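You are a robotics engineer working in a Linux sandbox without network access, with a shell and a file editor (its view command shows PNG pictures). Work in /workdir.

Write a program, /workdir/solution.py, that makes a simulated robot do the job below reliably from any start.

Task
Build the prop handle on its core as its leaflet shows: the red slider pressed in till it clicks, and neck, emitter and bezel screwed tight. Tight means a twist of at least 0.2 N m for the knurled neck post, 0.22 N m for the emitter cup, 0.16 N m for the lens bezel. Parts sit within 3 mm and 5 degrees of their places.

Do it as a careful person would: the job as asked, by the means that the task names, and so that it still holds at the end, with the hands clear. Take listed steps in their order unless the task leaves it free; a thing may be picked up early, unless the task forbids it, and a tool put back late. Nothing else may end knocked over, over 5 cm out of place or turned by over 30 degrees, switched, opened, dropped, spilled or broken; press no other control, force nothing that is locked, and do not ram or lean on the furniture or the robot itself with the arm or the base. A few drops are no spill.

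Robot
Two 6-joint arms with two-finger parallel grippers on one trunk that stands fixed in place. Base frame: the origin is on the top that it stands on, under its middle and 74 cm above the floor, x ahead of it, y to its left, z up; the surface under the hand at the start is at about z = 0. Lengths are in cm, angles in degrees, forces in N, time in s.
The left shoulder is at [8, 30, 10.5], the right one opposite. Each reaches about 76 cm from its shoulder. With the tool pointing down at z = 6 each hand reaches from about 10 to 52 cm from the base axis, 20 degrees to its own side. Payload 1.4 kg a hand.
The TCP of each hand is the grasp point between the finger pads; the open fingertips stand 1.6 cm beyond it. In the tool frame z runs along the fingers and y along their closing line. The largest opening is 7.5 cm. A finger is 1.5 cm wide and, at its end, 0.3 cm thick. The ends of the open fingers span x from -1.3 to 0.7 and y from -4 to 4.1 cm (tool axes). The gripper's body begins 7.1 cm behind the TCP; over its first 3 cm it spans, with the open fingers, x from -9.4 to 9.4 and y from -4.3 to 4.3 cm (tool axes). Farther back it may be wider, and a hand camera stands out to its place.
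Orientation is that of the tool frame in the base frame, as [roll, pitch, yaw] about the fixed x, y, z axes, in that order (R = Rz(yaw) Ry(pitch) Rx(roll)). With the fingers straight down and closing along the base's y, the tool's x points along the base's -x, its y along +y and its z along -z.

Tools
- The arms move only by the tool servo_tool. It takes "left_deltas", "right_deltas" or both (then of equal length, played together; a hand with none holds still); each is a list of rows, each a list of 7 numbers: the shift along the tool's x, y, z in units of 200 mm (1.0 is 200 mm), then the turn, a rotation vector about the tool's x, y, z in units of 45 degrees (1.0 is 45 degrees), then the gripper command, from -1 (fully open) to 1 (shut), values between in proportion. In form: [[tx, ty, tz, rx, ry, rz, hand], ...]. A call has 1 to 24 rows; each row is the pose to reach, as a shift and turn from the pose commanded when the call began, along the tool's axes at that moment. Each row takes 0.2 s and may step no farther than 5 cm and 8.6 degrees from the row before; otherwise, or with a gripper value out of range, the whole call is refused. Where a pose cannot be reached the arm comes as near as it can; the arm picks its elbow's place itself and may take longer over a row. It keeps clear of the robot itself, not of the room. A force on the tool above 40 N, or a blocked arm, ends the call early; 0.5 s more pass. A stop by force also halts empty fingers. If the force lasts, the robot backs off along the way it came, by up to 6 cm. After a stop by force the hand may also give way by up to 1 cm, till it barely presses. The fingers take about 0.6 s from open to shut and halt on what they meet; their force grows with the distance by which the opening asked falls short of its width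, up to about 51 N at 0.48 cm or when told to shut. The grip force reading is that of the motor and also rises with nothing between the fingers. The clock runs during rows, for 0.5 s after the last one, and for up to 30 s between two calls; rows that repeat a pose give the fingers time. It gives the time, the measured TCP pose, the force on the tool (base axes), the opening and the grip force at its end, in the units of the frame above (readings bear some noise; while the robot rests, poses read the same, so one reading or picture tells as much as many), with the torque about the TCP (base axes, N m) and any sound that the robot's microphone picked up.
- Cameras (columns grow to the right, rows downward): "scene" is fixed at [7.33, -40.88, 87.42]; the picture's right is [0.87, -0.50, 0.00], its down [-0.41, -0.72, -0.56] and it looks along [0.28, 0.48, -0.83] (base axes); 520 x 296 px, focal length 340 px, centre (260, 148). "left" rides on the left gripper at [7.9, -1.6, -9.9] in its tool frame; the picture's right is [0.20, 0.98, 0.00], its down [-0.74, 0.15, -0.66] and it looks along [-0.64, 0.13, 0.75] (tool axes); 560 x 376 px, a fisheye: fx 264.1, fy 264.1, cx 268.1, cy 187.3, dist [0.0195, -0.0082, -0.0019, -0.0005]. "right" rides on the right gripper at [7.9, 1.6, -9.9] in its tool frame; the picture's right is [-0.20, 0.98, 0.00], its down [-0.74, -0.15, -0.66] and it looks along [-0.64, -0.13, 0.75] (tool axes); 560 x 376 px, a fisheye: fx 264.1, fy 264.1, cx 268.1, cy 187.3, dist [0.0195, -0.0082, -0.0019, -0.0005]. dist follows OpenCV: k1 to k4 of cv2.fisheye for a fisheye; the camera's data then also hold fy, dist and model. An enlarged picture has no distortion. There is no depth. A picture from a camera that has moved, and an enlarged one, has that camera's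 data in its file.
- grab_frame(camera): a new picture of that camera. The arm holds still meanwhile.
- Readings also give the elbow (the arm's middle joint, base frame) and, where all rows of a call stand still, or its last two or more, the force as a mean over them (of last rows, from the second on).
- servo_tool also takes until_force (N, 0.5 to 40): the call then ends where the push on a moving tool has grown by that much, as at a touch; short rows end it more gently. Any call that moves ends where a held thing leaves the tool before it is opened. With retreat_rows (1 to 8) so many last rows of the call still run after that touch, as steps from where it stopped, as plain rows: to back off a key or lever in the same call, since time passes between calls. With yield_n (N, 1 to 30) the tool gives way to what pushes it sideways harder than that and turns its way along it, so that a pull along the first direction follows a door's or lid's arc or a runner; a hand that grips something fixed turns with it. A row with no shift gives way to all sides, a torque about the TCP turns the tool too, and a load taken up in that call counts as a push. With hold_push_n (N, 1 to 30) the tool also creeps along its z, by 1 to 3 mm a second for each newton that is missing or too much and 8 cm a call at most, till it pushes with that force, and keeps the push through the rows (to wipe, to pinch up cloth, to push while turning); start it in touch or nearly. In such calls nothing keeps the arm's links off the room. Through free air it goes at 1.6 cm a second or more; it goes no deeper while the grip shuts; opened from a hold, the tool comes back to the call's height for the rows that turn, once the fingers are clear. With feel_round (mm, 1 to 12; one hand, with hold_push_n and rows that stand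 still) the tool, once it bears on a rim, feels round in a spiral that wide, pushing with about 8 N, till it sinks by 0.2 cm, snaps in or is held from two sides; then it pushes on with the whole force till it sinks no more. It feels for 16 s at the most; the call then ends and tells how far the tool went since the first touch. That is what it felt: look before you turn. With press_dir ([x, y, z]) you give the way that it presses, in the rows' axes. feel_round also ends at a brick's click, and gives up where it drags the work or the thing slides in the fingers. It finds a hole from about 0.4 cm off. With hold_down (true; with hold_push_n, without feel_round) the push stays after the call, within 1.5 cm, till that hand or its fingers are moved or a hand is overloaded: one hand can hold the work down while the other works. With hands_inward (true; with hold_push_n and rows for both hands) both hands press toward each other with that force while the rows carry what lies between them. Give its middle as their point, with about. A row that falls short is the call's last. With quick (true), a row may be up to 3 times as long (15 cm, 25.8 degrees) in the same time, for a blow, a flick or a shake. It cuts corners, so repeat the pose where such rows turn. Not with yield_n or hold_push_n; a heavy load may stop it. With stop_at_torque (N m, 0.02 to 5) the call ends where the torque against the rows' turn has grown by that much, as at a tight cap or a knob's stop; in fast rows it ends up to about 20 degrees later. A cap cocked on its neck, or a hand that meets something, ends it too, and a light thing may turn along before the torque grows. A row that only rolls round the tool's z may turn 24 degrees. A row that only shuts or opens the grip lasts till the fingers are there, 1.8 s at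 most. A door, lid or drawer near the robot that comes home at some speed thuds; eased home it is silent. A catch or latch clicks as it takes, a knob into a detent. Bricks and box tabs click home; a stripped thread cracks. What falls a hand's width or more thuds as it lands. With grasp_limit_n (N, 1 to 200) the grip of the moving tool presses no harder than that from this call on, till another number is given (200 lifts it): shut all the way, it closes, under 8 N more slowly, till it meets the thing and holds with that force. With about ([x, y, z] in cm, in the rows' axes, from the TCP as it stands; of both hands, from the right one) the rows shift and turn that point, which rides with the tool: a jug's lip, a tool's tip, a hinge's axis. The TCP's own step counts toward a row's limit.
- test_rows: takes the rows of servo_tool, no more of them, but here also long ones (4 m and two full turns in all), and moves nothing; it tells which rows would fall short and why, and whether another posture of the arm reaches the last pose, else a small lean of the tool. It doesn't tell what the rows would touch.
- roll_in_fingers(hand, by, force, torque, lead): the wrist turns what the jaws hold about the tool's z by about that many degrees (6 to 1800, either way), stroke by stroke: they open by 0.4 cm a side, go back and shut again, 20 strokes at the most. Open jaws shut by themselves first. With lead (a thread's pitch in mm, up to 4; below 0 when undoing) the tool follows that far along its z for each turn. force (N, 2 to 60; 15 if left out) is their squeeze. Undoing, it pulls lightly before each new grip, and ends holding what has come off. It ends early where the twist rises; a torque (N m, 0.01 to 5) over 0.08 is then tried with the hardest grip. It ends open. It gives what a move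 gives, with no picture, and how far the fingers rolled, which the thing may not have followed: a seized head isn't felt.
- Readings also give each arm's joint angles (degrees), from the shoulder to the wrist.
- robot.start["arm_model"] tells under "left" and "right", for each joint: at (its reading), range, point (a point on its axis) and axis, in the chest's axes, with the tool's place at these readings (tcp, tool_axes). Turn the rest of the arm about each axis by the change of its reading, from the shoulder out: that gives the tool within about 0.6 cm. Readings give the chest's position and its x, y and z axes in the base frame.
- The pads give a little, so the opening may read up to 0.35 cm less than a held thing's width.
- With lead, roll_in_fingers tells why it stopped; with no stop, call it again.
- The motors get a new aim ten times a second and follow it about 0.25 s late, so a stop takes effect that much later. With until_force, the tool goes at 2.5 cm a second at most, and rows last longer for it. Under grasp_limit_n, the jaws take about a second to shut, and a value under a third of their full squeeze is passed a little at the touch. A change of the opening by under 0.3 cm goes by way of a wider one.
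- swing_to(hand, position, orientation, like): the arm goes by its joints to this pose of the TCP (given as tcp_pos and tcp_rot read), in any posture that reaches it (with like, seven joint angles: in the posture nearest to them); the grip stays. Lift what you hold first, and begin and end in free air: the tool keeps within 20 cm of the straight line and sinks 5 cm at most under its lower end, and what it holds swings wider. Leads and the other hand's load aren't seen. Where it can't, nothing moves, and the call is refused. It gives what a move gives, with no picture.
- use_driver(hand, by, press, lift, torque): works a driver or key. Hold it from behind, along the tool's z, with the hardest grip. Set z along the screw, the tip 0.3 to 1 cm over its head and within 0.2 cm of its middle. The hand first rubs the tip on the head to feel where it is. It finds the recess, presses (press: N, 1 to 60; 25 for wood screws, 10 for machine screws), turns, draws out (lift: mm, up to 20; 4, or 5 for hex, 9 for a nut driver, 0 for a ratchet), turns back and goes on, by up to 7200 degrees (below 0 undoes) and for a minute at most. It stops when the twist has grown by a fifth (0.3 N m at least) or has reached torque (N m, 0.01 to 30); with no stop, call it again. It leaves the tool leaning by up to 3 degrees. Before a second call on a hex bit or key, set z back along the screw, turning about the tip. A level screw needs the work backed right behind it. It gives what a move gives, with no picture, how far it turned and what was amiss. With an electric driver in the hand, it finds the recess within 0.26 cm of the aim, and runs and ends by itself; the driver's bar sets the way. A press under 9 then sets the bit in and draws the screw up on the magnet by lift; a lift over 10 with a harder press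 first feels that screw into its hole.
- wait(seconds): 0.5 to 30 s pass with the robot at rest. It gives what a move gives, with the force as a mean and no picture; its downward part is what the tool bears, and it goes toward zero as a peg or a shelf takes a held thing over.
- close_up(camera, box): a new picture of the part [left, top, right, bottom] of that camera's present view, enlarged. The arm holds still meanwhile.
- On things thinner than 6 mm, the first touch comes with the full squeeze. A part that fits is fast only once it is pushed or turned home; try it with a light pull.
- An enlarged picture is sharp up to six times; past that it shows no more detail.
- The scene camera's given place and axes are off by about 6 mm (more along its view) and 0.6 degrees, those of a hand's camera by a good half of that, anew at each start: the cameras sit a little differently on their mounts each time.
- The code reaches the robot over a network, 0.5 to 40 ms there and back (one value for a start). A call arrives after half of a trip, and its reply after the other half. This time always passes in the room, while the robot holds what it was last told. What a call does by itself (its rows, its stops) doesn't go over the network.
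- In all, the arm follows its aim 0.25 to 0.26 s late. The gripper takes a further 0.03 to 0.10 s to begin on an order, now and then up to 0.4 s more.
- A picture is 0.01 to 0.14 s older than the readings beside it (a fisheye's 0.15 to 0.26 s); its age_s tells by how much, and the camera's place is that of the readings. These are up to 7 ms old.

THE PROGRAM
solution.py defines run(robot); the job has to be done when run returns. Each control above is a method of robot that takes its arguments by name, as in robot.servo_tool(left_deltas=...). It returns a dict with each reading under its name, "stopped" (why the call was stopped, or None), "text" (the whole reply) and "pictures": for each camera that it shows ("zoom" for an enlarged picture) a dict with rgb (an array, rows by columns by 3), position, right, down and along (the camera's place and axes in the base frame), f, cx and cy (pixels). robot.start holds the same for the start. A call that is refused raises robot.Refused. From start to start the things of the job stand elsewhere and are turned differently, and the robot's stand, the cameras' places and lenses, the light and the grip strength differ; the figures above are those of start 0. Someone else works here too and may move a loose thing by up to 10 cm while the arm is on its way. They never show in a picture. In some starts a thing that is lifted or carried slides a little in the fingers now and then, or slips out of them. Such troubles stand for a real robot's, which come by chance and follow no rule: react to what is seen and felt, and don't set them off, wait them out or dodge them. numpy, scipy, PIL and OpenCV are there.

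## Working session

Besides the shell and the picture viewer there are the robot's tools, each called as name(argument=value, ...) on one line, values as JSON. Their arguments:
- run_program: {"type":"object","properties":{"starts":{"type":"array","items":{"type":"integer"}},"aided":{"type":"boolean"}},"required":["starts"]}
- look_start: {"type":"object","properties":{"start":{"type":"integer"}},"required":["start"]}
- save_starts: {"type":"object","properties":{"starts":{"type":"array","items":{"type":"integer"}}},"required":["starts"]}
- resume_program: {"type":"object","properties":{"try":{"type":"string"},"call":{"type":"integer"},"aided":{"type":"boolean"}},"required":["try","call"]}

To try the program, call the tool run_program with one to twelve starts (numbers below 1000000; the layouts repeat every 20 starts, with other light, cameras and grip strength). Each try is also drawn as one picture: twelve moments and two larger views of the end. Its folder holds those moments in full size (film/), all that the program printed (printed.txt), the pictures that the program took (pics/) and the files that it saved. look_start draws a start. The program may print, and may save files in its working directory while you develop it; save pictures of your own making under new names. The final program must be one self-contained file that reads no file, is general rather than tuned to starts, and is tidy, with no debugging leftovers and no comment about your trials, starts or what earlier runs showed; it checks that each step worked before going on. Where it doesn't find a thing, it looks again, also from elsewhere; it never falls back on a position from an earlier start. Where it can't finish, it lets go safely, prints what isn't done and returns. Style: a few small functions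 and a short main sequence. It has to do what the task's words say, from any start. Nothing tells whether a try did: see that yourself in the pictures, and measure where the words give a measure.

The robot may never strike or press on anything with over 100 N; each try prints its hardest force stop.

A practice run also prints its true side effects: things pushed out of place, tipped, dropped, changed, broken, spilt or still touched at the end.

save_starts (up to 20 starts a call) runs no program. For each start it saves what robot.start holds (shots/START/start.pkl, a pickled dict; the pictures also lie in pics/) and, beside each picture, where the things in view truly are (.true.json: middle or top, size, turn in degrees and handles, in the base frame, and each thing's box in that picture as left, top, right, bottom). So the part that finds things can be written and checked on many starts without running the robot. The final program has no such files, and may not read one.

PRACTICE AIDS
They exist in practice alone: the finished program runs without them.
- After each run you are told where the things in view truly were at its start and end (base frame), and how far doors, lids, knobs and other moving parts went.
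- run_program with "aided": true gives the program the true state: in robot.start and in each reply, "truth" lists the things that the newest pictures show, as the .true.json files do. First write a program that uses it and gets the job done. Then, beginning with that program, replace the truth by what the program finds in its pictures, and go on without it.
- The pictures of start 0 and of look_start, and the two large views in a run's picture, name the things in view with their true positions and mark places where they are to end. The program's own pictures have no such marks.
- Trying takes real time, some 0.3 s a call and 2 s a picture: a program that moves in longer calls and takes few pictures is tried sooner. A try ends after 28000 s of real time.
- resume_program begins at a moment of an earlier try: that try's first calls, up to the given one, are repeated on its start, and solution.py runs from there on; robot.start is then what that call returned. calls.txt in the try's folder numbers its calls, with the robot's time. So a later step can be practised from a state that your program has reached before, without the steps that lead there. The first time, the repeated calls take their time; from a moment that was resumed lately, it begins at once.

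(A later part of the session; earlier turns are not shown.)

```bash
cd /workdir && head -5 runs/047_start126/calls.txt | cut -c1-250; cat runs/047_start126/printed.txt; cat src/d_kit.py
```

```text
1 5.0 s servo_tool
2 5.1 s grab_frame
3 9.8 s servo_tool
4 9.8 s close_up
5 14.7 s servo_tool
Mishap: the belt ring does not sit on the stack as it should.
Mishap: the fingers have not got hold of the lamp.
Mishap: the fingers have not got hold of the lamp.
Mishap: no grasp fits the bezel as it lay.
The handle is built.
# ---------------------------------------------------------------- the kit

def ring(radius, height, chamfer=.08, hole=.46):
    return Lathe((hole, 0), (radius - chamfer, 0), (radius, chamfer), (radius, height - chamfer),
                 (radius - chamfer, height), (hole, height), (hole, 0))


def fin(radius):
    return Lathe((.46, 0), (.85, 0), (.85, .2), (radius - .06, .2), (radius, .26), (radius, .74), (radius - .06, .8),
                 (.85, .8), (.85, 1), (.46, 1), (.46, 0))


def post(top):
    """The profile of a post with a threaded end."""
    return (.395, top - 1.42), (.365, top - 1.4), (.365, top - .2), (.3, top), (0, top)


def bar(x, y, foot, top, chamfer):
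    """A block of these half sizes with bevelled edges, and a chamfer at its foot."""
    levels = (foot, chamfer), (foot + chamfer, 0), (top - .02, 0), (top, .02)
    return Hull([(sx * (x - inset - bevel), sy * (y - inset - .02 + bevel), z)
                 for z, inset in levels for bevel, sx, sy in product((0, .02), (-1, 1), (-1, 1))])


def wire(corners, height, radius):
    """Straight pieces of round wire that lie level, from corner to corner."""
    pieces = []
    for a, b in zip(np.array(corners), np.array(corners[1:])):
        side = np.r_[unit(b - a)[::-1] * [-1, 1], 0]
        section = [radius * (side * np.cos(t) + UP * np.sin(t)) for t in np.linspace(0, 2 * np.pi, 12, endpoint=False)]
        pieces.append(Hull([np.r_[end, height] + s for end in (a, b) for s in section]))
    return pieces


SHAPES = {
    'belt ring': [ring(1.75, .5), *wire([(-.71, -1.4), (-.83, -3), (-.47, -3.34), (.47, -3.34), (.83, -3), (.71, -1.4)], .25, .17)],
    'collar': [ring(1.98, 1, .09)],
    'leather ring': [ring(1.735, 1.6, .12)],
    'brass spacer': [ring(1.8, .5)],
    'housing': [ring(1.75, 4.2), block((-3.12, -1.42), (-1.04, 1.04), (1.45, 4.18)),
                block((-2.83, -2.08), (-.75, .75), (4.17, 4.19), hollow=True)],
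    'slider': [bar(.34, .7, .05, 2, .1), bar(.31, .69, 2, 3.6, .02)],
    'copper ring': [ring(1.75, .7, .15)],
    'neck': [Lathe((0, 0), (1.28, 0), (1.34, .06), (1.34, 1.74), (1.28, 1.8), (.395, 1.8), *post(5.8))],
    'small fin': [fin(1.5)],
    'medium fin': [fin(1.9)],
    'large fin': [fin(2.3)],
    'cup': [Lathe((0, 0), (1.22, 0), (1.28, .06), (1.28, .6), (2.06, 1.28), (2.06, 2.42), (2.01, 2.57), (1.66, 2.57),
                  (1.66, 3.16), (1.42, 3.16), (1.42, 1.8), (0, 1.8))],
    'lamp': [Lathe((0, 0), (1.28, 0), (1.345, .07), (1.345, 2.2), (1.245, 2.3), (.99, 2.3), (.93, 2.24), (.93, 1.7), (0, 1.7))],
    'lens': [Lathe((0, 0), (.79, 0), (.88, .09), (.88, .52), (.79, .61), (1.305, .61), (1.325, .63), (1.325, 1.38), (1.02, 1.38),
                   (1.02, 1.69), (.76, 1.92), (.4, 2.02), (0, 2.08))],
    'bezel': [Lathe((1.75, 1), (1.75, 0), (2.07, 0), (2.14, .08), (2.14, 2.62), (2.07, 2.7), (1.1, 2.7), (1.1, 2.3), (1.75, 2.3),
                    (1.75, 1))],
    'core': [Lathe((0, 3.6), (.395, 3.6), *post(19.05))],
    'holder': [Lathe((0, 1.2), (4, 1.2), (4, 2.9), (3.8, 3.1), (0, 3.1))],
    'peg': [Lathe((0, 1.2), (.88, 1.2), (.88, 2), (.37, 2), (.37, 3.3), (0, 3.3))],
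    'slider rest': [block((-1.16, 1.16), (-1.55, 1.55), (1.2, 2.35))],
    'lens rest': [block((-1.6, 1.6), (-1.6, 1.6), (1.2, 2))],
    'board': [block((-13.3, 38), (-43, 43), (0, 1.2))],
    'leaflet': [Hull([(x, y, z) for x, z in ((19.1, 1.2), (37, 30.5), (38, 1.2)) for y in (-21.5, 21.5)])],
    'table and walls': [block((-99, 99), (-99, 99), (-9, 0)), block((39, 60), (-99, 99), (0, 99)),
                        block((-99, 99), (-80, -57), (0, 99))],
    'trunk': [Lathe((0, 0), (6.3, 0), (6.3, 8), (4, 11), (4, 70), (0, 70))],
    'shoulder': [Lathe((0, 0), (4.3, 0), (4.3, 5), (6.3, 8), (6.3, 20), (0, 20)),
                 Hull([(x, side * y, z) for x in (-4.5, 4.3) for side in (-1, 1) for y, z in ((10.8, 0), (10.8, 2), (3.5, 7.5))])],
}
# The leaflet: the parts in their order, and the height of each one's foot on the core.
LEAFLET = [('belt ring', 3.6), ('collar', 4.1), ('leather ring', 5.1), ('brass spacer', 6.7), ('leather ring', 7.2),
           ('brass spacer', 8.8), ('leather ring', 9.3), ('brass spacer', 10.9), ('leather ring', 11.4), ('housing', 13),
           ('slider', 15.2), ('copper ring', 17.2), ('neck', 17.9), ('small fin', 19.7), ('medium fin', 20.7),
           ('large fin', 21.7), ('cup', 22.7), ('lamp', 24.5), ('lens', 26.2), ('bezel', 25.2)]
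# Where the parts wait, on the kit's board. Lamp, lens and bezel lie anywhere.
PEGS = [('belt ring', 0, 11), ('collar', 7.8, 26), ('leather ring', -7.8, 18.5), ('leather ring', 7.8, 11),
        ('leather ring', 0, 18.5), ('leather ring', 7.8, 18.5), ('brass spacer', 0, 33.5), ('brass spacer', -7.8, 26),
        ('brass spacer', -7.8, 11), ('housing', 0, 26), ('copper ring', -7.8, -26.6), ('small fin', -7.8, -11),
        ('medium fin', 7.8, -26.6), ('large fin', 0, -11), ('neck', 0, -18.8), ('cup', 7.8, -18.8)]
# How high above its foot a part is gripped, and its width there.
GRIPS = {'belt ring': (.25, 3.35), 'collar': (.5, 3.8), 'leather ring': (.9, 3.3), 'brass spacer': (.25, 3.4),
         'housing': (3.8, 3.35), 'slider': (3.1, 1.4), 'copper ring': (.45, 3.3), 'neck': (1.85, 2.65),
         'small fin': (.55, 3), 'medium fin': (.55, 3.8), 'large fin': (.55, 4.6), 'cup': (2, 4.2), 'lamp': (2, 2.7),
         'lens': (1.35, 2.67), 'bezel': (1.9, 4.25)}
# How high it is gripped by a hand that passes it on to the other one.
LOW_GRIPS = {'housing': 1.8, 'slider': .9, 'neck': .7, 'cup': 1.6, 'lamp': .7, 'lens': .9, 'bezel': .7}
# Gripped across, along their x, two parts have another middle and width.
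ACROSS = {'housing': (-.73, 4.78), 'slider': (0, .58)}
# Which of their own directions point up when they lie on their sides.
SIDES = {'housing': [(.237, .971, 0), (.237, -.971, 0)], 'slider': [(1, 0, 0), (-1, 0, 0), (0, 1, 0), (0, -1, 0)]}
# Seen square to this axis of theirs, within so many degrees, some parts look the same in different poses.
DOUBTFUL = {'lamp': (2, 23), 'bezel': (2, 15), 'slider': (0, 15)}
CLOCKED = ('belt ring', 'housing', 'slider')
TWO_SIDED = ('belt ring', 'collar', 'leather ring', 'brass spacer', 'copper ring', 'small fin', 'medium fin', 'large fin')
# A screwed part's pitch (cm), the least twist that makes it tight (N m), and the step (degrees) by which it is tightened.
SCREWED = {'neck': (.125, .2, 4), 'cup': (.125, .22, 4), 'bezel': (.15, .16, 3)}
# Tightening drags the rings on the core clockwise, so these go on turned back by as many degrees.
DRAG = {'belt ring': 2, 'housing': 8.5}
BOARD, PEG, HOLDER, THREAD = 1.2, 2., 3.1, .5
# The board's colour (see chroma), and how the parts' colours differ from it; the others are grey.
BOARD_COLOUR, GREY = (.11, .03, -.14), (-.2, 0, .2)
COLOURS = {'leather ring': (.15, -.07, -.08), 'brass spacer': (.21, .17, -.38), 'neck': (.29, .17, -.46), 'slider': (.62, -.29, -.33),
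           'copper ring': (.33, 0, -.33), 'lamp': (-.55, -.05, .6), 'lens': (-.42, .35, .07), 'bezel': (.37, -.04, -.33)}


def body(name, p):
    return Body(name, SHAPES[name], pose(p))


class Kit:
    """What is known of the things: the parts that wait, the stack on the core, and what stands fixed."""

    def __init__(self, middle):
        def at(name, x=0., y=0., z=0.):
            return body(name, np.r_[middle, 0] + (x, y, z))
        self.parts = [at(name, x, y, PEG) for name, x, y in PEGS] + [at('slider', 7.8, -11, BOARD)]
        self.holder, self.board, self.stack = at('holder', -.8, .07), at('board'), [at('core', -.8, .07)]
        self.fittings = [self.holder, at('slider rest', 7.8, -11), at('lens rest', 0, -26.6)] + [at('peg', x, y) for _, x, y in PEGS]
        self.bases = {side: body('shoulder', np.array(SHOULDER) * [1, side, 0]) for side in (1, -1)}
        self.room = [self.board, at('leaflet'), at('table and walls'), body('trunk', (0, 0, 0)), *self.bases.values()]

    def ground(self, points, overhang=0.):
        """The height of the board or the table under some points."""
        corners = self.board.p + self.board.shapes[0].corners
        return BOARD * ((points > corners.min(0) - overhang) & (points < corners.max(0) + overhang))[..., :2].all(-1)

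    def on_core(self, part):
        return np.linalg.norm((part.p - self.stack[0].p)[:2]) < 1

    def floor(self, point, overhang):
        """The same under one point, unless that is over the core's holder."""
        return HOLDER if np.linalg.norm((point - self.holder.p)[:2]) < 4 + overhang else self.ground(point, overhang)

    def levelled(self, part, eye):
        """A part that is seen to rest about squarely on table, board or peg is taken to rest exactly so."""
        up = max(np.array([UP, *SIDES.get(part.name, ())]) @ part.T[:3, :3].T, key=lambda up: up[2])
        level = twist(np.r_[0, 0, 0, np.cross(up, UP)], part.middle) @ part.T
        foot = apply(level, corners_of(part.name))[:, 2].min()
        pegs = [PEG for fitting in self.fittings[2:] if np.linalg.norm((fitting.p - part.p)[:2]) < 1.5]
        floor = min((0, BOARD, *pegs), key=lambda z: abs(z - foot))
        if angle(up, UP) > (6 if part.tilt < 45 else 12) or abs(floor - foot) > .9:
            return part
        return part.at(pose((eye - part.middle) * (floor - foot) / (eye - part.middle)[2]) @ level)

    def missing(self):
        """The names of the parts that neither wait at a known place nor sit on the core."""
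        names = [name for name, _ in LEAFLET]
        for part in self.parts + self.stack[1:]:
            names.remove(part.name)
        return set(names)

    def seat(self, name, height):
        """The next part's pose on the stack, and how far above that it enters."""
        if name == 'slider':
            housing = self.stack[-1]
            return housing.T @ pose((-2.45, 0, height - housing.p[2])), housing.p[2] + housing.height - height
        top = max(part.p[2] + part.height for part in self.stack)
        return self.stack[0].T @ pose(height * UP, rot(2, DRAG.get(name, 0))), top - height

    def free_places(self):
        """Level places on board and table with room for a part and the fingers."""
        places = np.array(list(product(range(14, 54, 3), range(-45, 48, 3), [0])), float)
        places[:, 2] = self.ground(places, 3)
        things = self.obstacles(self.board)
        return [place for place in places[places[:, 2] == self.ground(places, -3)]
                if all(thing.clearance(np.array([[*place + 3.6 * UP, 3.5], [*place + 2 * UP, 1.9]]), 0) >= 0 for thing in things)]

    def landmarks(self):
        return self.parts + self.stack + [self.holder]

    def obstacles(self, but=None):
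        return [thing for thing in self.room + self.stack + self.parts + self.fittings if thing is not but]


def chroma(logs):
    """The logarithms of a colour's channels, less their mean."""
    return logs - logs.mean(-1, keepdims=True)


def background(logs, seen):
    """The smooth colours of a surface that is seen at some cells of a grid, without what lies on it."""
    median = np.median(logs[seen], axis=0)
    weight = np.float32(seen & (np.linalg.norm(chroma(logs - median), axis=-1) < .2) & (np.abs(logs - median).mean(-1) < .6))
    return (cv2.blur(logs * weight[..., None], (45, 45)) + .01 * median) / (cv2.blur(weight, (45, 45))[..., None] + .01)


def strangers(view, kit, blockers, names, cell=.3):
    """Where a view shows something in the colour of one of these parts, before board or table: the largest first."""
    grid = np.stack(np.meshgrid(np.arange(-3, 66, cell), np.arange(-57, 60, cell), [0], indexing='ij'), -1)[:, :, 0]
    grid[..., 2] = kit.ground(grid) + .1
    free, on_board = np.linalg.norm(grid - view.eye, axis=-1) < 50, grid[..., 2] > BOARD
    free[free] = unhidden(view, grid[free], [*blockers, *kit.obstacles()])
    free = cv2.erode(free.astype(np.uint8), np.ones((3, 3))) > 0
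    if (free & on_board).sum() < 100:
        return []
    logs = 2 * np.log(sample(cv2.GaussianBlur(view.tones, (0, 0), .7), view.project(grid).clip(0, view.size - 1)))
    board = background(logs, free & on_board)
    usual = np.where(on_board[..., None], board, background(logs, free & ~on_board) if (free & ~on_board).any() else board)
    change, found = np.linalg.norm(chroma(logs - usual), axis=-1), []
    odd = free & (change + .3 * np.abs((logs - usual).mean(-1)) > .27)
    for name in names:
        misfit = np.linalg.norm(chroma(logs - board) - COLOURS.get(name, GREY), axis=-1)
        mask = cv2.morphologyEx((odd & (misfit < np.minimum(change, .4))).astype(np.uint8), cv2.MORPH_CLOSE, np.ones((3, 3)))
        count, labels = cv2.connectedComponents(cv2.morphologyEx(mask, cv2.MORPH_OPEN, np.ones((3, 3))))
        blobs = [grid[labels == label] for label in range(1, count)]
        found += [(len(blob), name, blob.mean(0)) for blob in blobs if 1.5 < len(blob) * cell ** 2 < 70]
    return [blob[1:] for blob in sorted(found, key=lambda blob: -blob[0])]


@lru_cache(None)
def corners_of(name, first=0):
    """Points whose hull covers a part's shapes, from the first on."""
    turns = [rot(2, degrees) for degrees in range(0, 360, 15)]
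    return np.concatenate([shape.corners if isinstance(shape, Hull) else [R @ (r, 0, z) for R in turns for r, z in shape.profile]
                           for shape in SHAPES[name][first:]])


def resting(name, R, place):
    """A part that is turned by R and stands with its middle over a place."""
    corners = corners_of(name) @ R.T
    return Body(name, SHAPES[name], pose(place - [*(corners.min(0) + corners.max(0))[:2] / 2, corners[:, 2].min()], R))


def attitudes(name):
    """Ways in which a part may lie, some 15 degrees apart; the slider lies on one of its faces."""
    if name == 'slider':
        return [rot(2, yaw) @ R for yaw in range(0, 360, 6) for R in (np.eye(3), rot(0, 90), rot(1, 90))]
    return [rot(2, yaw) @ rot(1, tilt) @ rot(2, spin) for tilt in range(0, 91 if name in TWO_SIDED else 181, 15)
            for yaw in np.linspace(0, 360, max(1, round(24 * np.sin(np.radians(tilt)))), endpoint=False)
            for spin in range(0, 360, 15 if name in CLOCKED else 360)]


def candidates(view, name, spot, kit, scale):
    """The poses of a part, resting about in line with a spot, whose outlines match a view best."""
    matcher, slope, found = Matcher(view, scale / 9, 20), (view.eye - spot) / (view.eye - spot)[2], []
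    for R in attitudes(name):
        rise = np.ptp(corners_of(name) @ R[2]) / 2
        ground = kit.floor(spot + slope * (rise + BOARD / 2 - spot[2]), .5)
        middle = spot + slope * (rise + ground - spot[2])
        part = resting(name, R, middle - rise * UP)
        _, pixels, normals, _ = outline(view, [part], spacing=scale / 6)
        distinct = np.unique(pixels * 4 // scale @ (1, 999), return_index=True)[1]
        match = (matcher.match(pixels[distinct], normals[distinct]) - .15) * (len(distinct) + 8)
        shift = np.array(np.unravel_index(match.argmax(), match.shape)[::-1]) - 20
        ray = view.ray(view.project(middle) + shift * matcher.shrink)
        found.append((match.max(), part.at(pose(view.eye + ray * (middle - view.eye)[2] / ray[2] - middle) @ part.T)))
    return [part for _, part in sorted(found, key=lambda candidate: -candidate[0])[:24]]


def refit(view, part, shift, turn, blockers):
    """A part as it fits a view near its given pose, and the fit."""
    fit = Fit([view], [part], part.middle, spread(shift, turn), blockers, guesses=2)
    return part.at(fit.motion @ part.T), fit


def evidence(trial):
    """How much speaks for a part and its fit: the edges that are found count for it, the others against it."""
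    return trial[1].count * (trial[1].score - (.38 if trial[0].tilt < 30 else .44))


def coloured(view, part, blockers):
    """Whether what a view shows within a part's outline has its colour rather than the board's."""
    pixels = outline(view, [part], blockers)[1]
    if not len(pixels):
        return False
    seen = chroma(2 * np.log(sample(view.tones, (.85 * pixels + .15 * pixels.mean(0))[None])[0])) - BOARD_COLOUR
    return np.mean(np.linalg.norm(seen - COLOURS.get(part.name, GREY), axis=1) < np.linalg.norm(seen, axis=1)) > .3


def improved(view, parts, blockers, rounds, turns=(0, 0, 180)):
    """The best fit that is found from some poses of a part, by nudging the best ones and turning them over."""
    trials, random = [refit(view, part, .3, 5, blockers) for part in parts], np.random.default_rng(0)
    for count in range(rounds, 0, -1):
        for (part, _), turn in product(sorted(trials, key=evidence)[-count:], turns):
            nudge = twist(random.normal(size=6) * [.1, .1, .1, .07, .07, .07] * (turn == 0), part.middle)
            trials.append(refit(view, part.at(nudge @ part.T @ twist([0, 0, 0, np.radians(turn), 0, 0], part.height / 2 * UP)), .3, 5, blockers))
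    return max(trials, key=evidence)


def share_in_sight(view, part, blockers):
    return len(outline(view, [part], blockers)[0]) / (len(outline(view, [part])[0]) + 1)


def doubtful(view, part):
    axis, within = DOUBTFUL.get(part.name, (0, 0))
    return abs(angle(part.T[:3, axis], view.eye - part.middle) - 90) < within


def recognise(view, name, spot, kit, blockers, guess=None):
    """A part as it lies, if a view shows it in line with a spot. A guess at it is kept unless another way fits better."""
    scale, blockers = view.f / np.linalg.norm(view.eye - spot), [*blockers, *kit.obstacles(guess)]
    if guess and share_in_sight(view, guess, blockers) < .4:
        return guess
    small = view.shrunk(max(1, scale / 22))
    best = improved(small, candidates(view, name, spot, kit, scale), blockers, 4, (0, 0, 180 * (name not in TWO_SIDED)))
    if guess:
        trial = improved(small, [guess], blockers, 2, (0, 0))
        best = trial if doubtful(view, best[0]) or evidence(trial) > .7 * evidence(best) else best
    elif doubtful(view, best[0]) or share_in_sight(view, best[0], blockers) < .55:
        return None
    if evidence(best) > 16 and (best[1].score > .65 or best[1].score > .5 and coloured(view, best[0], blockers)):
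        return kit.levelled(refit(view, best[0], .1, 2, blockers)[0], view.eye)
    return None
```

```bash
cd /workdir && for d in runs/024_* runs/028_* runs/03[1-9]_* runs/04[0-5]_*; do echo $d $(stat -c %y $d/solution.py 2>/dev/null| cut -c12-19) $(grep END $d/trace.txt 2>/dev/null); done
```

```text
runs/024_start20 19:49:27
runs/024_start21 19:49:06
runs/024_start22 19:49:48
runs/024_start23 19:49:04
runs/024_start25 19:49:50
runs/024_start26 19:49:03
runs/024_start28 19:49:51
runs/024_start29 19:49:28
runs/024_start31 19:49:29
runs/024_start32 19:49:28
runs/024_start33 19:49:51
runs/024_start34 19:49:05
runs/028_start20 20:16:48
runs/028_start21 20:17:34
runs/028_start23 20:17:35
runs/028_start24 20:15:22
runs/028_start25 20:15:22
runs/028_start26 20:16:45 [457] END not found: copper ring
runs/028_start27 20:17:36
runs/028_start28 20:15:18
runs/028_start30 20:17:33
runs/028_start31 20:15:21
runs/028_start32 20:16:42
runs/028_start35 20:16:46 [381] END not found: leather ring
runs/031_start44 21:31:59
runs/031_start46 21:31:59
runs/031_start49 21:32:02
runs/031_start53 21:31:58
runs/032_start40
runs/032_start44
runs/032_start49
runs/032_start53
runs/033_start60
runs/033_start61
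runs/033_start62
runs/033_start63
runs/034_start66
runs/034_start69
runs/034_start81
runs/034_start82
runs/035_start6
runs/036_start28
runs/036_start46
runs/037_start6
runs/038_start46
runs/039_start85
runs/039_start86
runs/039_start88
runs/039_start94
runs/040_start46
runs/040_start94
runs/041_start41
runs/041_start42
runs/041_start46
runs/041_start94
runs/042_start102
runs/042_start114
runs/042_start116
runs/042_start117
runs/042_start118
runs/042_start119
runs/043_start1
runs/043_start12
runs/043_start13
runs/043_start15
runs/043_start3
runs/043_start7
runs/044_start2
runs/044_start7
runs/045_start2 12:33:19 [198] END 464.7 cpu 96 wall 410
runs/045_start7 12:33:19 [292] END 715.8 cpu 186 wall 721
```

```bash
cd /workdir && python3 -c "
import cv2,numpy as np
ims=[cv2.imread(f) for f in ['runs/046_start2/rec/0251.jpg','runs/046_start13/rec/0143.jpg','runs/046_start12/rec/0067.jpg']]
ims=[cv2.resize(i,(450,int(450*i.shape[0]/i.shape[1]))) for i in ims]; h=max(i.shape[0] for i in ims)
cv2.imwrite('v/three.png',np.hstack([np.pad(i,((0,h-i.shape[0]),(0,0),(0,0))) for i in ims]))"; cat tools/guess.py; cat tools/build.sh; cat src/c_arm.py
```

```text
import sys; sys.path.insert(0,'/workdir/tools')
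from off import *
def B(l):
    out=[]
    for i,(n,T) in enumerate(l): out.append(Body(n,finger((-1,1)[i%2]) if n=='finger' else SHAPES[n],T))
    return out
def rec(f):
    d=pickle.load(open(f,'rb')); v=fat(d['view']); kit=Kit(d['K']); kit.parts,kit.stack=B(d['parts']),B(d['stack']); n=d['name']
    g=d.get('guess'); g=None if g is None else Body(n,SHAPES[n],g)
    return v,n,d['spot'],kit,B(d.get('blockers',[])),g
if __name__=='__main__':
  for f in sorted(sum((glob.glob(a) for a in sys.argv[1:]),[])):
    v,n,spot,kit,bl,g=rec(f)
    if g is None: continue
    scale,bl=v.f/np.linalg.norm(v.eye-spot),bl+kit.obstacles(); small=v.shrunk(max(1,scale/22))
    best=improved(small,candidates(v,n,spot,kit,scale),bl,4,(0,0,180*(n not in TWO_SIDED))); tr=improved(small,[g],bl,2,(0,0)); ti=refit(small,g,[.4,.4,.25],[2,2,6],bl)
    S=lambda t:f'tilt {t[0].tilt:3.0f} d {angle(t[0].T[:3,2],g.T[:3,2]):3.0f} {np.linalg.norm(t[0].middle-g.middle):.1f} s {t[1].score:.2f} n {t[1].count} e {evidence(t):3.0f}'
    print(f[5:],n,'| best',S(best),'| free',S(tr),'| tight',S(ti),'| view',round(angle(g.T[:3,2],v.eye-g.middle)),flush=True)
#!/bin/bash
# usage: build.sh [experiment.py]
cd /workdir; cat src/*.py tools/dbg.py > tools/lib.py; cat tools/lib.py $1 > solution.py; python3 -m py_compile solution.py
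# ---------------------------------------------------------------- the arms

LIMITS = np.array([[-148, -88, 2, -88, 2, -118], [173, 118, 175, 88, 178, 118]], float)
SHOULDER, UPPER_ARM, FOREARM, WRIST, HAND = (6, 30, 10.5), 26.4, (24.5, 0, 6), 7.39, (4.4, 0, 16.64)
MASSES, STIFFNESS = np.array([1.5, 1., .45, .4, .7]), np.radians([80, 80, 80, 20, 10, 10])  # kg; N m a degree
OPEN = 7.5


def leaning(heading, lean):
    """The hand's orientation with its fingers leaning away from straight down, toward heading."""
    return rot(2, heading) @ rot(1, 180 - lean)


def forward(q, side):
    """The TCP's pose, and a point and the axis of each joint."""
    turret = rot(2, -side * q[0])
    base = np.array(SHOULDER) * [1, side, 1]
    shoulder = base + turret @ [2, 0, 0]
    elbow = shoulder + turret @ rot(1, q[1]) @ [0, 0, UPPER_ARM]
    knuckle = elbow + turret @ rot(1, q[1] + q[2] - 90) @ FOREARM
    pitched = turret @ rot(1, q[1] + q[2] + q[3] - 90)
    wrist = knuckle + pitched @ [WRIST, 0, 0]
    R = pitched @ rot(2, side * (q[4] - 90)) @ rot(0, -side * q[5]) @ rot(1, 90)
    axes = [-side * UP, turret[:, 1], turret[:, 1], turret[:, 1], side * pitched[:, 2], -side * R[:, 2]]
    return pose(wrist + R @ HAND, R), np.array([base, shoulder, elbow, knuckle, wrist, wrist]), np.array(axes)


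def inverse(T, side):
    """The joint angles for one pose of the TCP or many; where the arm is too short, it is stretched toward it."""
    (wx, wy, wz), R = (T[..., :3, 3] - T[..., :3, :3] @ HAND - np.array(SHOULDER) * [1, side, 1]).T, T.T
    azimuth = np.arctan2(wy, wx)
    across = np.cos(azimuth) * R[:3, 1] - np.sin(azimuth) * R[:3, 0]
    pitch = (np.arctan2(-R[2, 2], np.cos(azimuth) * R[2, 0] + np.sin(azimuth) * R[2, 1]) + np.pi / 2) % (2 * np.pi) - np.pi / 2
    x, z, forearm = np.hypot(wx, wy) - 2 - WRIST * np.cos(pitch), wz + WRIST * np.sin(pitch), np.linalg.norm(FOREARM)
    bend = np.arccos(np.clip((x * x + z * z - UPPER_ARM ** 2 - forearm ** 2) / (2 * UPPER_ARM * forearm), -1, 1))
    q2 = np.arctan2(x, z) - np.arctan2(forearm * np.sin(bend), UPPER_ARM + forearm * np.cos(bend))
    q3 = bend + np.arctan2(FOREARM[2], FOREARM[0])
    return np.degrees([-side * azimuth, q2, q3, pitch - q2 - q3 + np.pi / 2, np.arccos(np.clip(-side * across[2], -1, 1)),
                       -side * np.arctan2(across[0], across[1])]).T


def leeway(q):
    """How many degrees the joint that is nearest to a limit has left; the elbow is to stay bent."""
    return np.minimum(np.minimum(q - LIMITS[0], LIMITS[1] - q).min(-1), q[..., 2] - 25)


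def gravity(q, side):
    """The torque of the arm's weight on each joint."""
    T, points, axes = forward(q, side)
    masses = [*(points[1:4] + points[2:5]) / 2, points[4] + 2 * T[:3, 2], apply(T, [-3.5, 0, -9])]
    levers = (np.array(masses)[None] - points[:, None]) * (np.triu(np.ones((6, 5)), -1) * MASSES)[..., None]
    return -.0981 * (np.cross(levers.sum(1), UP) * axes).sum(1)


class Calibration:
    """A Kalman filter on how an arm differs from its readings.

    Its state: each joint's offset, sag under load and play, the camera's seat, and the kit's place from the arm.
    """
    MEAN = np.r_[np.zeros(6), 0, .05, .1, .55, .65, .3, .1, .07, .07, .07, .04, .04, np.zeros(12)]
    SIGMA = np.r_[1.5, 2, 2, 2, 2, 2.5, .001, .03, .04, .15, .3, .1, np.full(6, .04),
                  .35, .35, .35, np.radians([.35, .35, .35]), 1.2, 1.2, .2, np.radians([.2, .5, .01])]
    REST = np.array([.06, .06, .06, .12, .12, .15])

    def __init__(self, side, lens):
        self.side, self.lens, self.x, self.C = side, lens, self.MEAN.copy(), np.diag(self.SIGMA ** 2)

    def error(self, q, play, x):
        return x[:6] + x[6:12] * gravity(q, self.side) - x[12:18] * play

    def stand(self, x):
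        return twist(x[24:], np.array(SHOULDER) * [1, self.side, 1])

    def tool(self, q, play, x=None):
        x = self.x if x is None else x
        return self.stand(x) @ forward(q + self.error(q, play, x), self.side)[0]

    def seat(self, x=None):
        """The camera's displacement on the hand."""
        return twist((self.x if x is None else x)[18:24], self.lens)

    def aim(self, T, play):
        """The joint angles to ask for, so that the TCP truly comes to T."""
        q = inverse(inv(self.stand(self.x)) @ T, self.side)
        return q - self.error(q - self.x[:6], play, self.x)

    def camera_errors(self, q, play):
        """How the camera's twist depends on the state, and the covariance of what the state leaves unexplained."""
        def camera(x):
            return self.tool(q, play, x) @ self.seat(x) @ pose(self.lens)
        here = camera(self.x)
        J = np.array([twist_between(here, camera(self.x + 1e-4 * e)) / 1e-4 for e in np.eye(len(self.x))]).T
        return J, J[:, :6] * self.REST ** 2 @ J[:, :6].T + spread(.04, .08)

    def learn(self, J, rest, fit):
        """Takes in a fit of bodies to a view: the camera is off by the opposite twist."""
        self.x, self.C = fit.update(self.x, self.C, -J, rest)


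@lru_cache(None)
def finger(sign):
    """A finger's shapes, with the tip of its pad at y = 0: a thin wedge and the rib behind it."""
    wedge = [(.66, 0, 1.6), (-.65, 0, 1.6), (.66, .29, 1.6), (-.65, .29, 1.6),
             (.66, .23, -6), (-6.9, .23, -6), (.66, 1.6, -6), (-6.9, .6, -6)]
    rib = [(.66, .04, .6), (-1.3, .04, .6), (.66, .23, -6), (-6.5, .23, -6), (.66, 2.77, -6), (-6.5, 2.3, -6)]
    return [Hull(np.array(corners) * [1, sign, 1]) for corners in (wedge, rib)]


@lru_cache(None)
def hand_spheres(side):
    """Spheres (x, y, z, radius) that cover the shut hand, and how far each moves with the opening."""
    rows = [(x, y, -8, 2.3, 0) for x in (-1.3, -4.4, -7.4) for y in (-2.6, 0, 2.6)] + [(-4.4, 0, z, 3.6, 0) for z in (-12, -16.6)]
    rows += [(7.9, -1.6 * side, -9.9, 1.9, 0)] + [(x, -.2 * x * side, -11.5 + .15 * x, 1.3, 0) for x in (1, 3, 5)]
    rows += [(x, sign * y, z, .9, sign / 2) for x, z in ((-6.3, -5.3), (-7.7, -5.9), (-9, -6.2)) for y in (1.1, 2) for sign in (-1, 1)]
    for z in (1.6, 1.1, .5, -.2, -1, -2, -3.3, -4.6, -6):
        back = (1.6 - z) / 7.6
        for x in np.linspace(.66, -.65 - 6.25 * back, 3 + int(4 * back)):
            for y in (.23 * back, max(.29 + 1.31 * back, .29 - .414 * z)):
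                rows += [(x, sign * y, z, .3 * back, sign / 2) for sign in (-1, 1)]
    return np.array(rows)


class Arm:
    """One arm. Poses are true ones, in the frame of the kit as the cameras see it."""

    def __init__(self, robot, name):
        self.robot, self.name, self.side = robot, name, 1 if name == 'left' else -1
        self.opening, self.play, self.load, self.watching, self.clicked = OPEN, np.zeros(6), None, None, False
        self.barred = []  # postures that have proved to be out of the arm's reach
        self.read(robot.start)
        self.commanded = self.reading
        self.fisheye = View(robot.start['pictures'][name])
        self.mount = inv(self.reading) @ self.fisheye.T
        self.model = Calibration(self.side, self.mount[:3, 3])

    def read(self, reply):
        R = Rotation.from_euler('xyz', reply[self.name + '_tcp_rot'], degrees=True).as_matrix()
        self.reading = pose(reply[self.name + '_tcp_pos'], R)
        self.q, self.gap = inverse(self.reading, self.side), reply[self.name + '_finger_gap']
        self.force, self.moment = np.array(reply[self.name + '_contact_force']), np.array(reply[self.name + '_moment'])

    @property
    def T(self):
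        return self.model.tool(self.q, self.play)

    @property
    def held(self):
        return self.load.at(self.T @ self.load.T)

    @property
    def target(self):
        return self.model.tool(inverse(self.commanded, self.side), self.play)

    def room(self, T):
        """The joints' leeway at a pose."""
        q = self.model.aim(T, 0)
        return min([leeway(q)] + [np.abs(q - barred).max() - 8 for barred in self.barred])

    def hand(self, T, gap):
        """Spheres that cover the hand at a pose."""
        rows = hand_spheres(self.side)
        return np.c_[apply(T, rows[:, :3] + np.outer(rows[:, 4], (0, gap, 0))), rows[:, 3]]

    def spheres(self, T, gap, load=None):
        """Spheres that cover upper arm (5), forearm (6), wrist (2) and hand at a pose, and the load: a body at its pose in the hand."""
        _, joints, axes = forward(self.model.aim(T, 0), self.side)
        shoulder, elbow, knuckle, wrist = apply(self.model.stand(self.model.x), joints[1:5])
        corner = knuckle + rotv(axes[1] * np.arctan2(FOREARM[2], FOREARM[0])) @ unit(elbow - knuckle) * FOREARM[0]
        rows = [np.c_[np.linspace(shoulder, elbow, 5), (7.5, 5, 5, 5, 5.5)],
                np.c_[np.linspace(corner, knuckle, 6), (5.5, 4.5, 4.5, 4.5, 4.5, 4.5)],
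                np.c_[np.linspace(knuckle, wrist, 3)[1:] + np.outer((4.5, 6), axes[4] * self.side), (3.6, 4)],
                self.hand(T, gap)]
        rows += [[[*apply(T @ load.T, shape.middle), shape.extent]] for shape in (load.shapes[:2] if load else ())]
        return np.concatenate(rows)

    def clearance(self, T, gap, obstacles, load=None, limit=2.):
        """How far the arm keeps from the obstacles and from itself, if that is under limit."""
        upper_arm, spheres = np.split(self.spheres(T, gap, load), [4])
        limit = Spheres(upper_arm - [0, 0, 0, 1.3]).clearance(spheres[7:], limit)
        for obstacle in obstacles:
            limit = obstacle.clearance(spheres, limit)
            if limit < -.5:
                break
        return limit

    def servo(self, commands, free=True, **options):
        """Plays poses as the motors read them. In free air, the next move makes up for what this one fell short."""
        for first in range(0, len(commands), 24):
            batch = commands[first:first + 24]
            steps = [twist_between(np.eye(4), inv(self.commanded) @ T) for T in batch]
            rows = [[*map(float, x[:3] / 20), *map(float, np.degrees(x[3:]) / 45), 1 - 2 * self.opening / OPEN] for x in steps]
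            try:
                reply = self.robot.servo_tool(**{self.name + '_deltas': rows}, **options)
            except self.robot.Refused as refusal:
                raise Trouble(f'a move of the {self.name} arm was refused: {refusal}')
            reply['stopped'] = reply['stopped'] or ('out of reach' if 'out of reach' in reply['text'] else None)
            before = self.q
            self.read(reply)
            self.barred += [self.q] * ("robot's body" in reply['text'])
            self.clicked |= any(sound in reply['text'].partition('heard:')[2] for sound in ('click', 'snap'))
            for change in np.diff([before, *([self.q] if reply['stopped'] else [inverse(T, self.side) for T in batch])], axis=0):
                self.play = np.clip(self.play + change / .7, -1, 1)
            self.commanded = self.reading if reply['stopped'] else batch[-1]
            if reply['stopped']:
                break
        if free and np.linalg.norm(self.force) < 5:
            self.commanded = twist(.6 * twist_between(self.commanded, self.reading), self.commanded[:3, 3]) @ self.commanded
        return reply

    def command(self, T):
        return forward(self.model.aim(T, self.play), self.side)[0]

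    def follow(self, poses, step=4., turn=7., rest=0, **options):
        """Moves through poses along straight lines, in rows of at most step cm and turn degrees."""
        commands, here = [], self.target
        for T in poses:
            x = twist_between(here, T)
            n = int(np.ceil(max(np.linalg.norm(x[:3]) / step, np.degrees(np.linalg.norm(x[3:])) / turn, 1e-3)))
            commands += [self.command(twist(x * k / n, here[:3, 3]) @ here) for k in range(1, n + 1)]
            here = T
        return self.servo(commands + commands[-1:] * rest, **options)

    def settle(self, T, tolerance=.06):
        """Goes to a pose nearby, till the readings agree with it."""
        for _ in range(4):
            self.follow([T], step=1.5, rest=1)
            if np.linalg.norm(self.T[:3, 3] - T[:3, 3]) < tolerance:
                break

    def press(self, T, force):
        """Presses straight down at a pose: the command lies as far off as the soft joints give way."""
        q = self.model.aim(T, self.play)
        _, points, axes = forward(q, self.side)
        torques = (np.cross(T[:3, 3] - points, -force * UP) * axes).sum(1) / 100
        self.servo([forward(q + torques * (1 / STIFFNESS + self.model.x[6:12]), self.side)[0]] * 3, free=False)

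    def grip(self, opening, **options):
        self.opening = float(np.clip(opening, 0, OPEN))
        return self.servo([self.commanded], free=False, **options)

    def holds(self):
        return abs(self.gap - width_of(self.load.name, inv(self.load.T))) < .4

    def rest(self):
        """Stands still for so long that a picture shows the present pose."""
        self.servo([self.commanded] * 2, free=False)

    def fingers(self, T=None, gap=None):
        T, gap = self.T if T is None else T, self.gap if gap is None else gap
        return [Body('finger', finger(sign), T @ pose((0, sign * gap / 2, 0))) for sign in (-1, 1)]

    def look(self, point=None, radius=0.):
        """A view from the hand's camera: the whole of it, or enlarged to radius cm round a point."""
        seated = self.T @ self.model.seat()
        if point is None:
            return View(self.robot.grab_frame(camera=self.name)['pictures'][self.name], seated @ self.mount)
        self.fisheye.T = seated @ self.mount
        half = np.clip(self.fisheye.f * np.arctan2(radius, np.linalg.norm(point - self.fisheye.eye)), 36, 180)
        middle = np.clip(self.fisheye.project(point), half, self.fisheye.size - half)
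        box = [int(v) for v in (*(middle - half), *(middle + half))]
        return View(self.robot.close_up(camera=self.name, box=box)['pictures']['zoom'], seated @ self.mount)

    def register(self, view, bodies, blockers=(), enough=.4, doubt=.03):
        """Fits a view to bodies whose places are known within doubt, and learns from it. Gives the fit if it is good."""
        J, rest = self.model.camera_errors(self.q, self.play)
        rest = rest + spread(doubt, doubt)
        fit = Fit([view], bodies, view.eye, J @ self.model.C @ J.T + rest, blockers)
        if fit.score < enough:
            return None
        self.model.learn(J, rest, fit)
        view.T = inv(fit.motion) @ view.T
        return fit

    def find_fingers(self):
        """Learns the camera's seat from where it sees the open fingers."""
        view = self.look(apply(self.T, [0, 0, 0]), 5.5)
        view.T = inv(self.T) @ view.T
        J, rest = np.eye(len(self.model.x))[18:24], spread(.02, .3)
        fit = Fit([view], self.fingers(np.eye(4)), view.eye, J @ self.model.C @ J.T)
        if fit.score > .3:
            self.model.learn(J, rest, fit)
        return fit.score > .3
```

View /workdir/v/three.png

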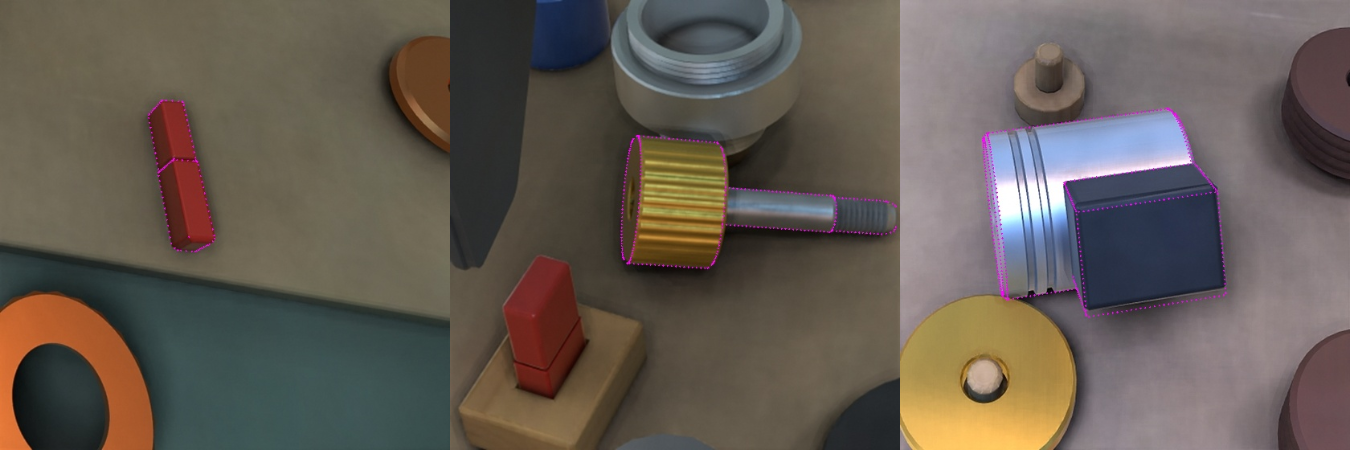

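```bash
cd /workdir && cat tools/sub.py && head -30 src/a_geom.py && grep -n "class Body" -A48 src/a_geom.py && cat tools/plan2.py tools/off.py
```

```text
def sub(f,a,b,n=1):
    f='/workdir/'+f; s=open(f).read(); assert a in s,(f,a); s=s.replace(a,b,n); open(f,'w').write(s)
"""Builds the prop handle on its core, as its leaflet shows.

The hands' cameras are fitted to the kit, which also calibrates the arms. Every part is then measured in
the fingers against its seat, from two sides, before it goes on. Units: cm, degrees, N (twists: radians).
"""
import copy
from functools import lru_cache
from itertools import islice, product

import cv2
import numpy as np
from numpy.lib.stride_tricks import sliding_window_view
from scipy.spatial import ConvexHull
from scipy.spatial.distance import cdist
from scipy.spatial.transform import Rotation

UP = np.array([0., 0., 1.])


class Trouble(Exception):
    """A step has not worked."""


# ---------------------------------------------------------------- poses

def unit(v):
    return v / (np.linalg.norm(v, axis=-1, keepdims=True) + 1e-12)


def rotv(v):
187:class Body:
188-    """Some shapes at a pose."""
189-    loose = False  # true of a part that has no peg or rest to hold it
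190-
191-    def __init__(self, name, shapes, T):
192-        self.name, self.shapes, self.T, self.height = name, shapes, T, max(shape.top for shape in shapes)
193-
194-    @property
195-    def p(self):
196-        return self.T[:3, 3]
197-
198-    @property
199-    def middle(self):
200-        return apply(self.T, self.height / 2 * UP)
201-
202-    @property
203-    def tilt(self):
204-        return angle(self.T[:3, 2], UP)
205-
206-    def at(self, T):
207-        return Body(self.name, self.shapes, T)
208-
209-    def clearance(self, spheres, limit):
210-        """The least distance from spheres (rows of x, y, z, radius), if it is under limit."""
211-        local = (spheres[:, :3] - self.p) @ self.T[:3, :3]
212-        for shape in self.shapes:
213-            near = np.linalg.norm(local - shape.middle, axis=1) - spheres[:, 3] < shape.extent + limit
214-            if near.any():
215-                limit = min(limit, (shape.distance(local[near]) - spheres[near, 3]).min())
216-        return limit
217-
218-
219-class Spheres:
220-    """An obstacle made of spheres."""
221-
222-    def __init__(self, spheres):
223-        self.spheres, self.T, self.shapes = spheres, np.eye(4), [self]
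224-
225-    def hides(self, points, eye):
226-        offsets = self.spheres[:, :3] - eye
227-        along = np.clip(unit(points - eye) @ offsets.T, 0, np.linalg.norm(points - eye, axis=1)[:, None])
228-        return ((offsets ** 2).sum(1) - along ** 2 < self.spheres[:, 3] ** 2).any(1)
229-
230-    def clearance(self, spheres, limit):
231-        return min(limit, (cdist(spheres[:, :3], self.spheres[:, :3]) - spheres[:, 3:] - self.spheres[:, 3]).min())
232-
233-
import sys; sys.path.insert(0,'/workdir/tools')
from off import *
from kk import KK
class R: pass
r=R(); r.start=pickle.load(open('/workdir/shots/0/start.pkl','rb')); lib.TRACE=lambda *a:None
def setup(K,name):
    w=Workshop(r); w.kit=kit=Kit(np.array(K))
    for n,z in LEAFLET:
        part=next((p for p in kit.parts if p.name==n),None)
        if part: kit.parts.remove(part)
        w.seat,w.entry=kit.seat(n,z)
        if n==name: return w
        kit.stack.append(Body(n,SHAPES[n],w.seat))
import sys,glob; sys.path.insert(0,'/workdir/tools')
import lib; from lib import *; lib.OFFLINE=True
def fat(d):
    v=View.__new__(View); v.__dict__.update(d); v.rgb=cv2.imdecode(d['rgb'],1); v.tones=np.sqrt(v.rgb.astype(np.float32)/255+.02); v.gradients=v.slopes(v.tones,.8 if v.dist is not None else 1.2); return v
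def load(d): return pickle.load(open(f'/workdir/runs/{d}/log.pkl','rb'))
def sheet(ims,out='/workdir/v/a.png',cols=3,size=None):
    h=max(i.shape[0] for i in ims); w=max(i.shape[1] for i in ims); rows=(len(ims)+cols-1)//cols; M=np.zeros((rows*h,cols*w,3),np.uint8)
    for k,im in enumerate(ims): M[k//cols*h:k//cols*h+im.shape[0],k%cols*w:k%cols*w+im.shape[1]]=im
    if size: M=cv2.resize(M,None,fx=size/M.shape[1],fy=size/M.shape[1],interpolation=cv2.INTER_AREA)
    cv2.imwrite(out,M[...,::-1])
def flip(im): return im[::-1,::-1].copy()
def bright(im,g=.6): return (255*(im/255.)**g).astype(np.uint8)
```

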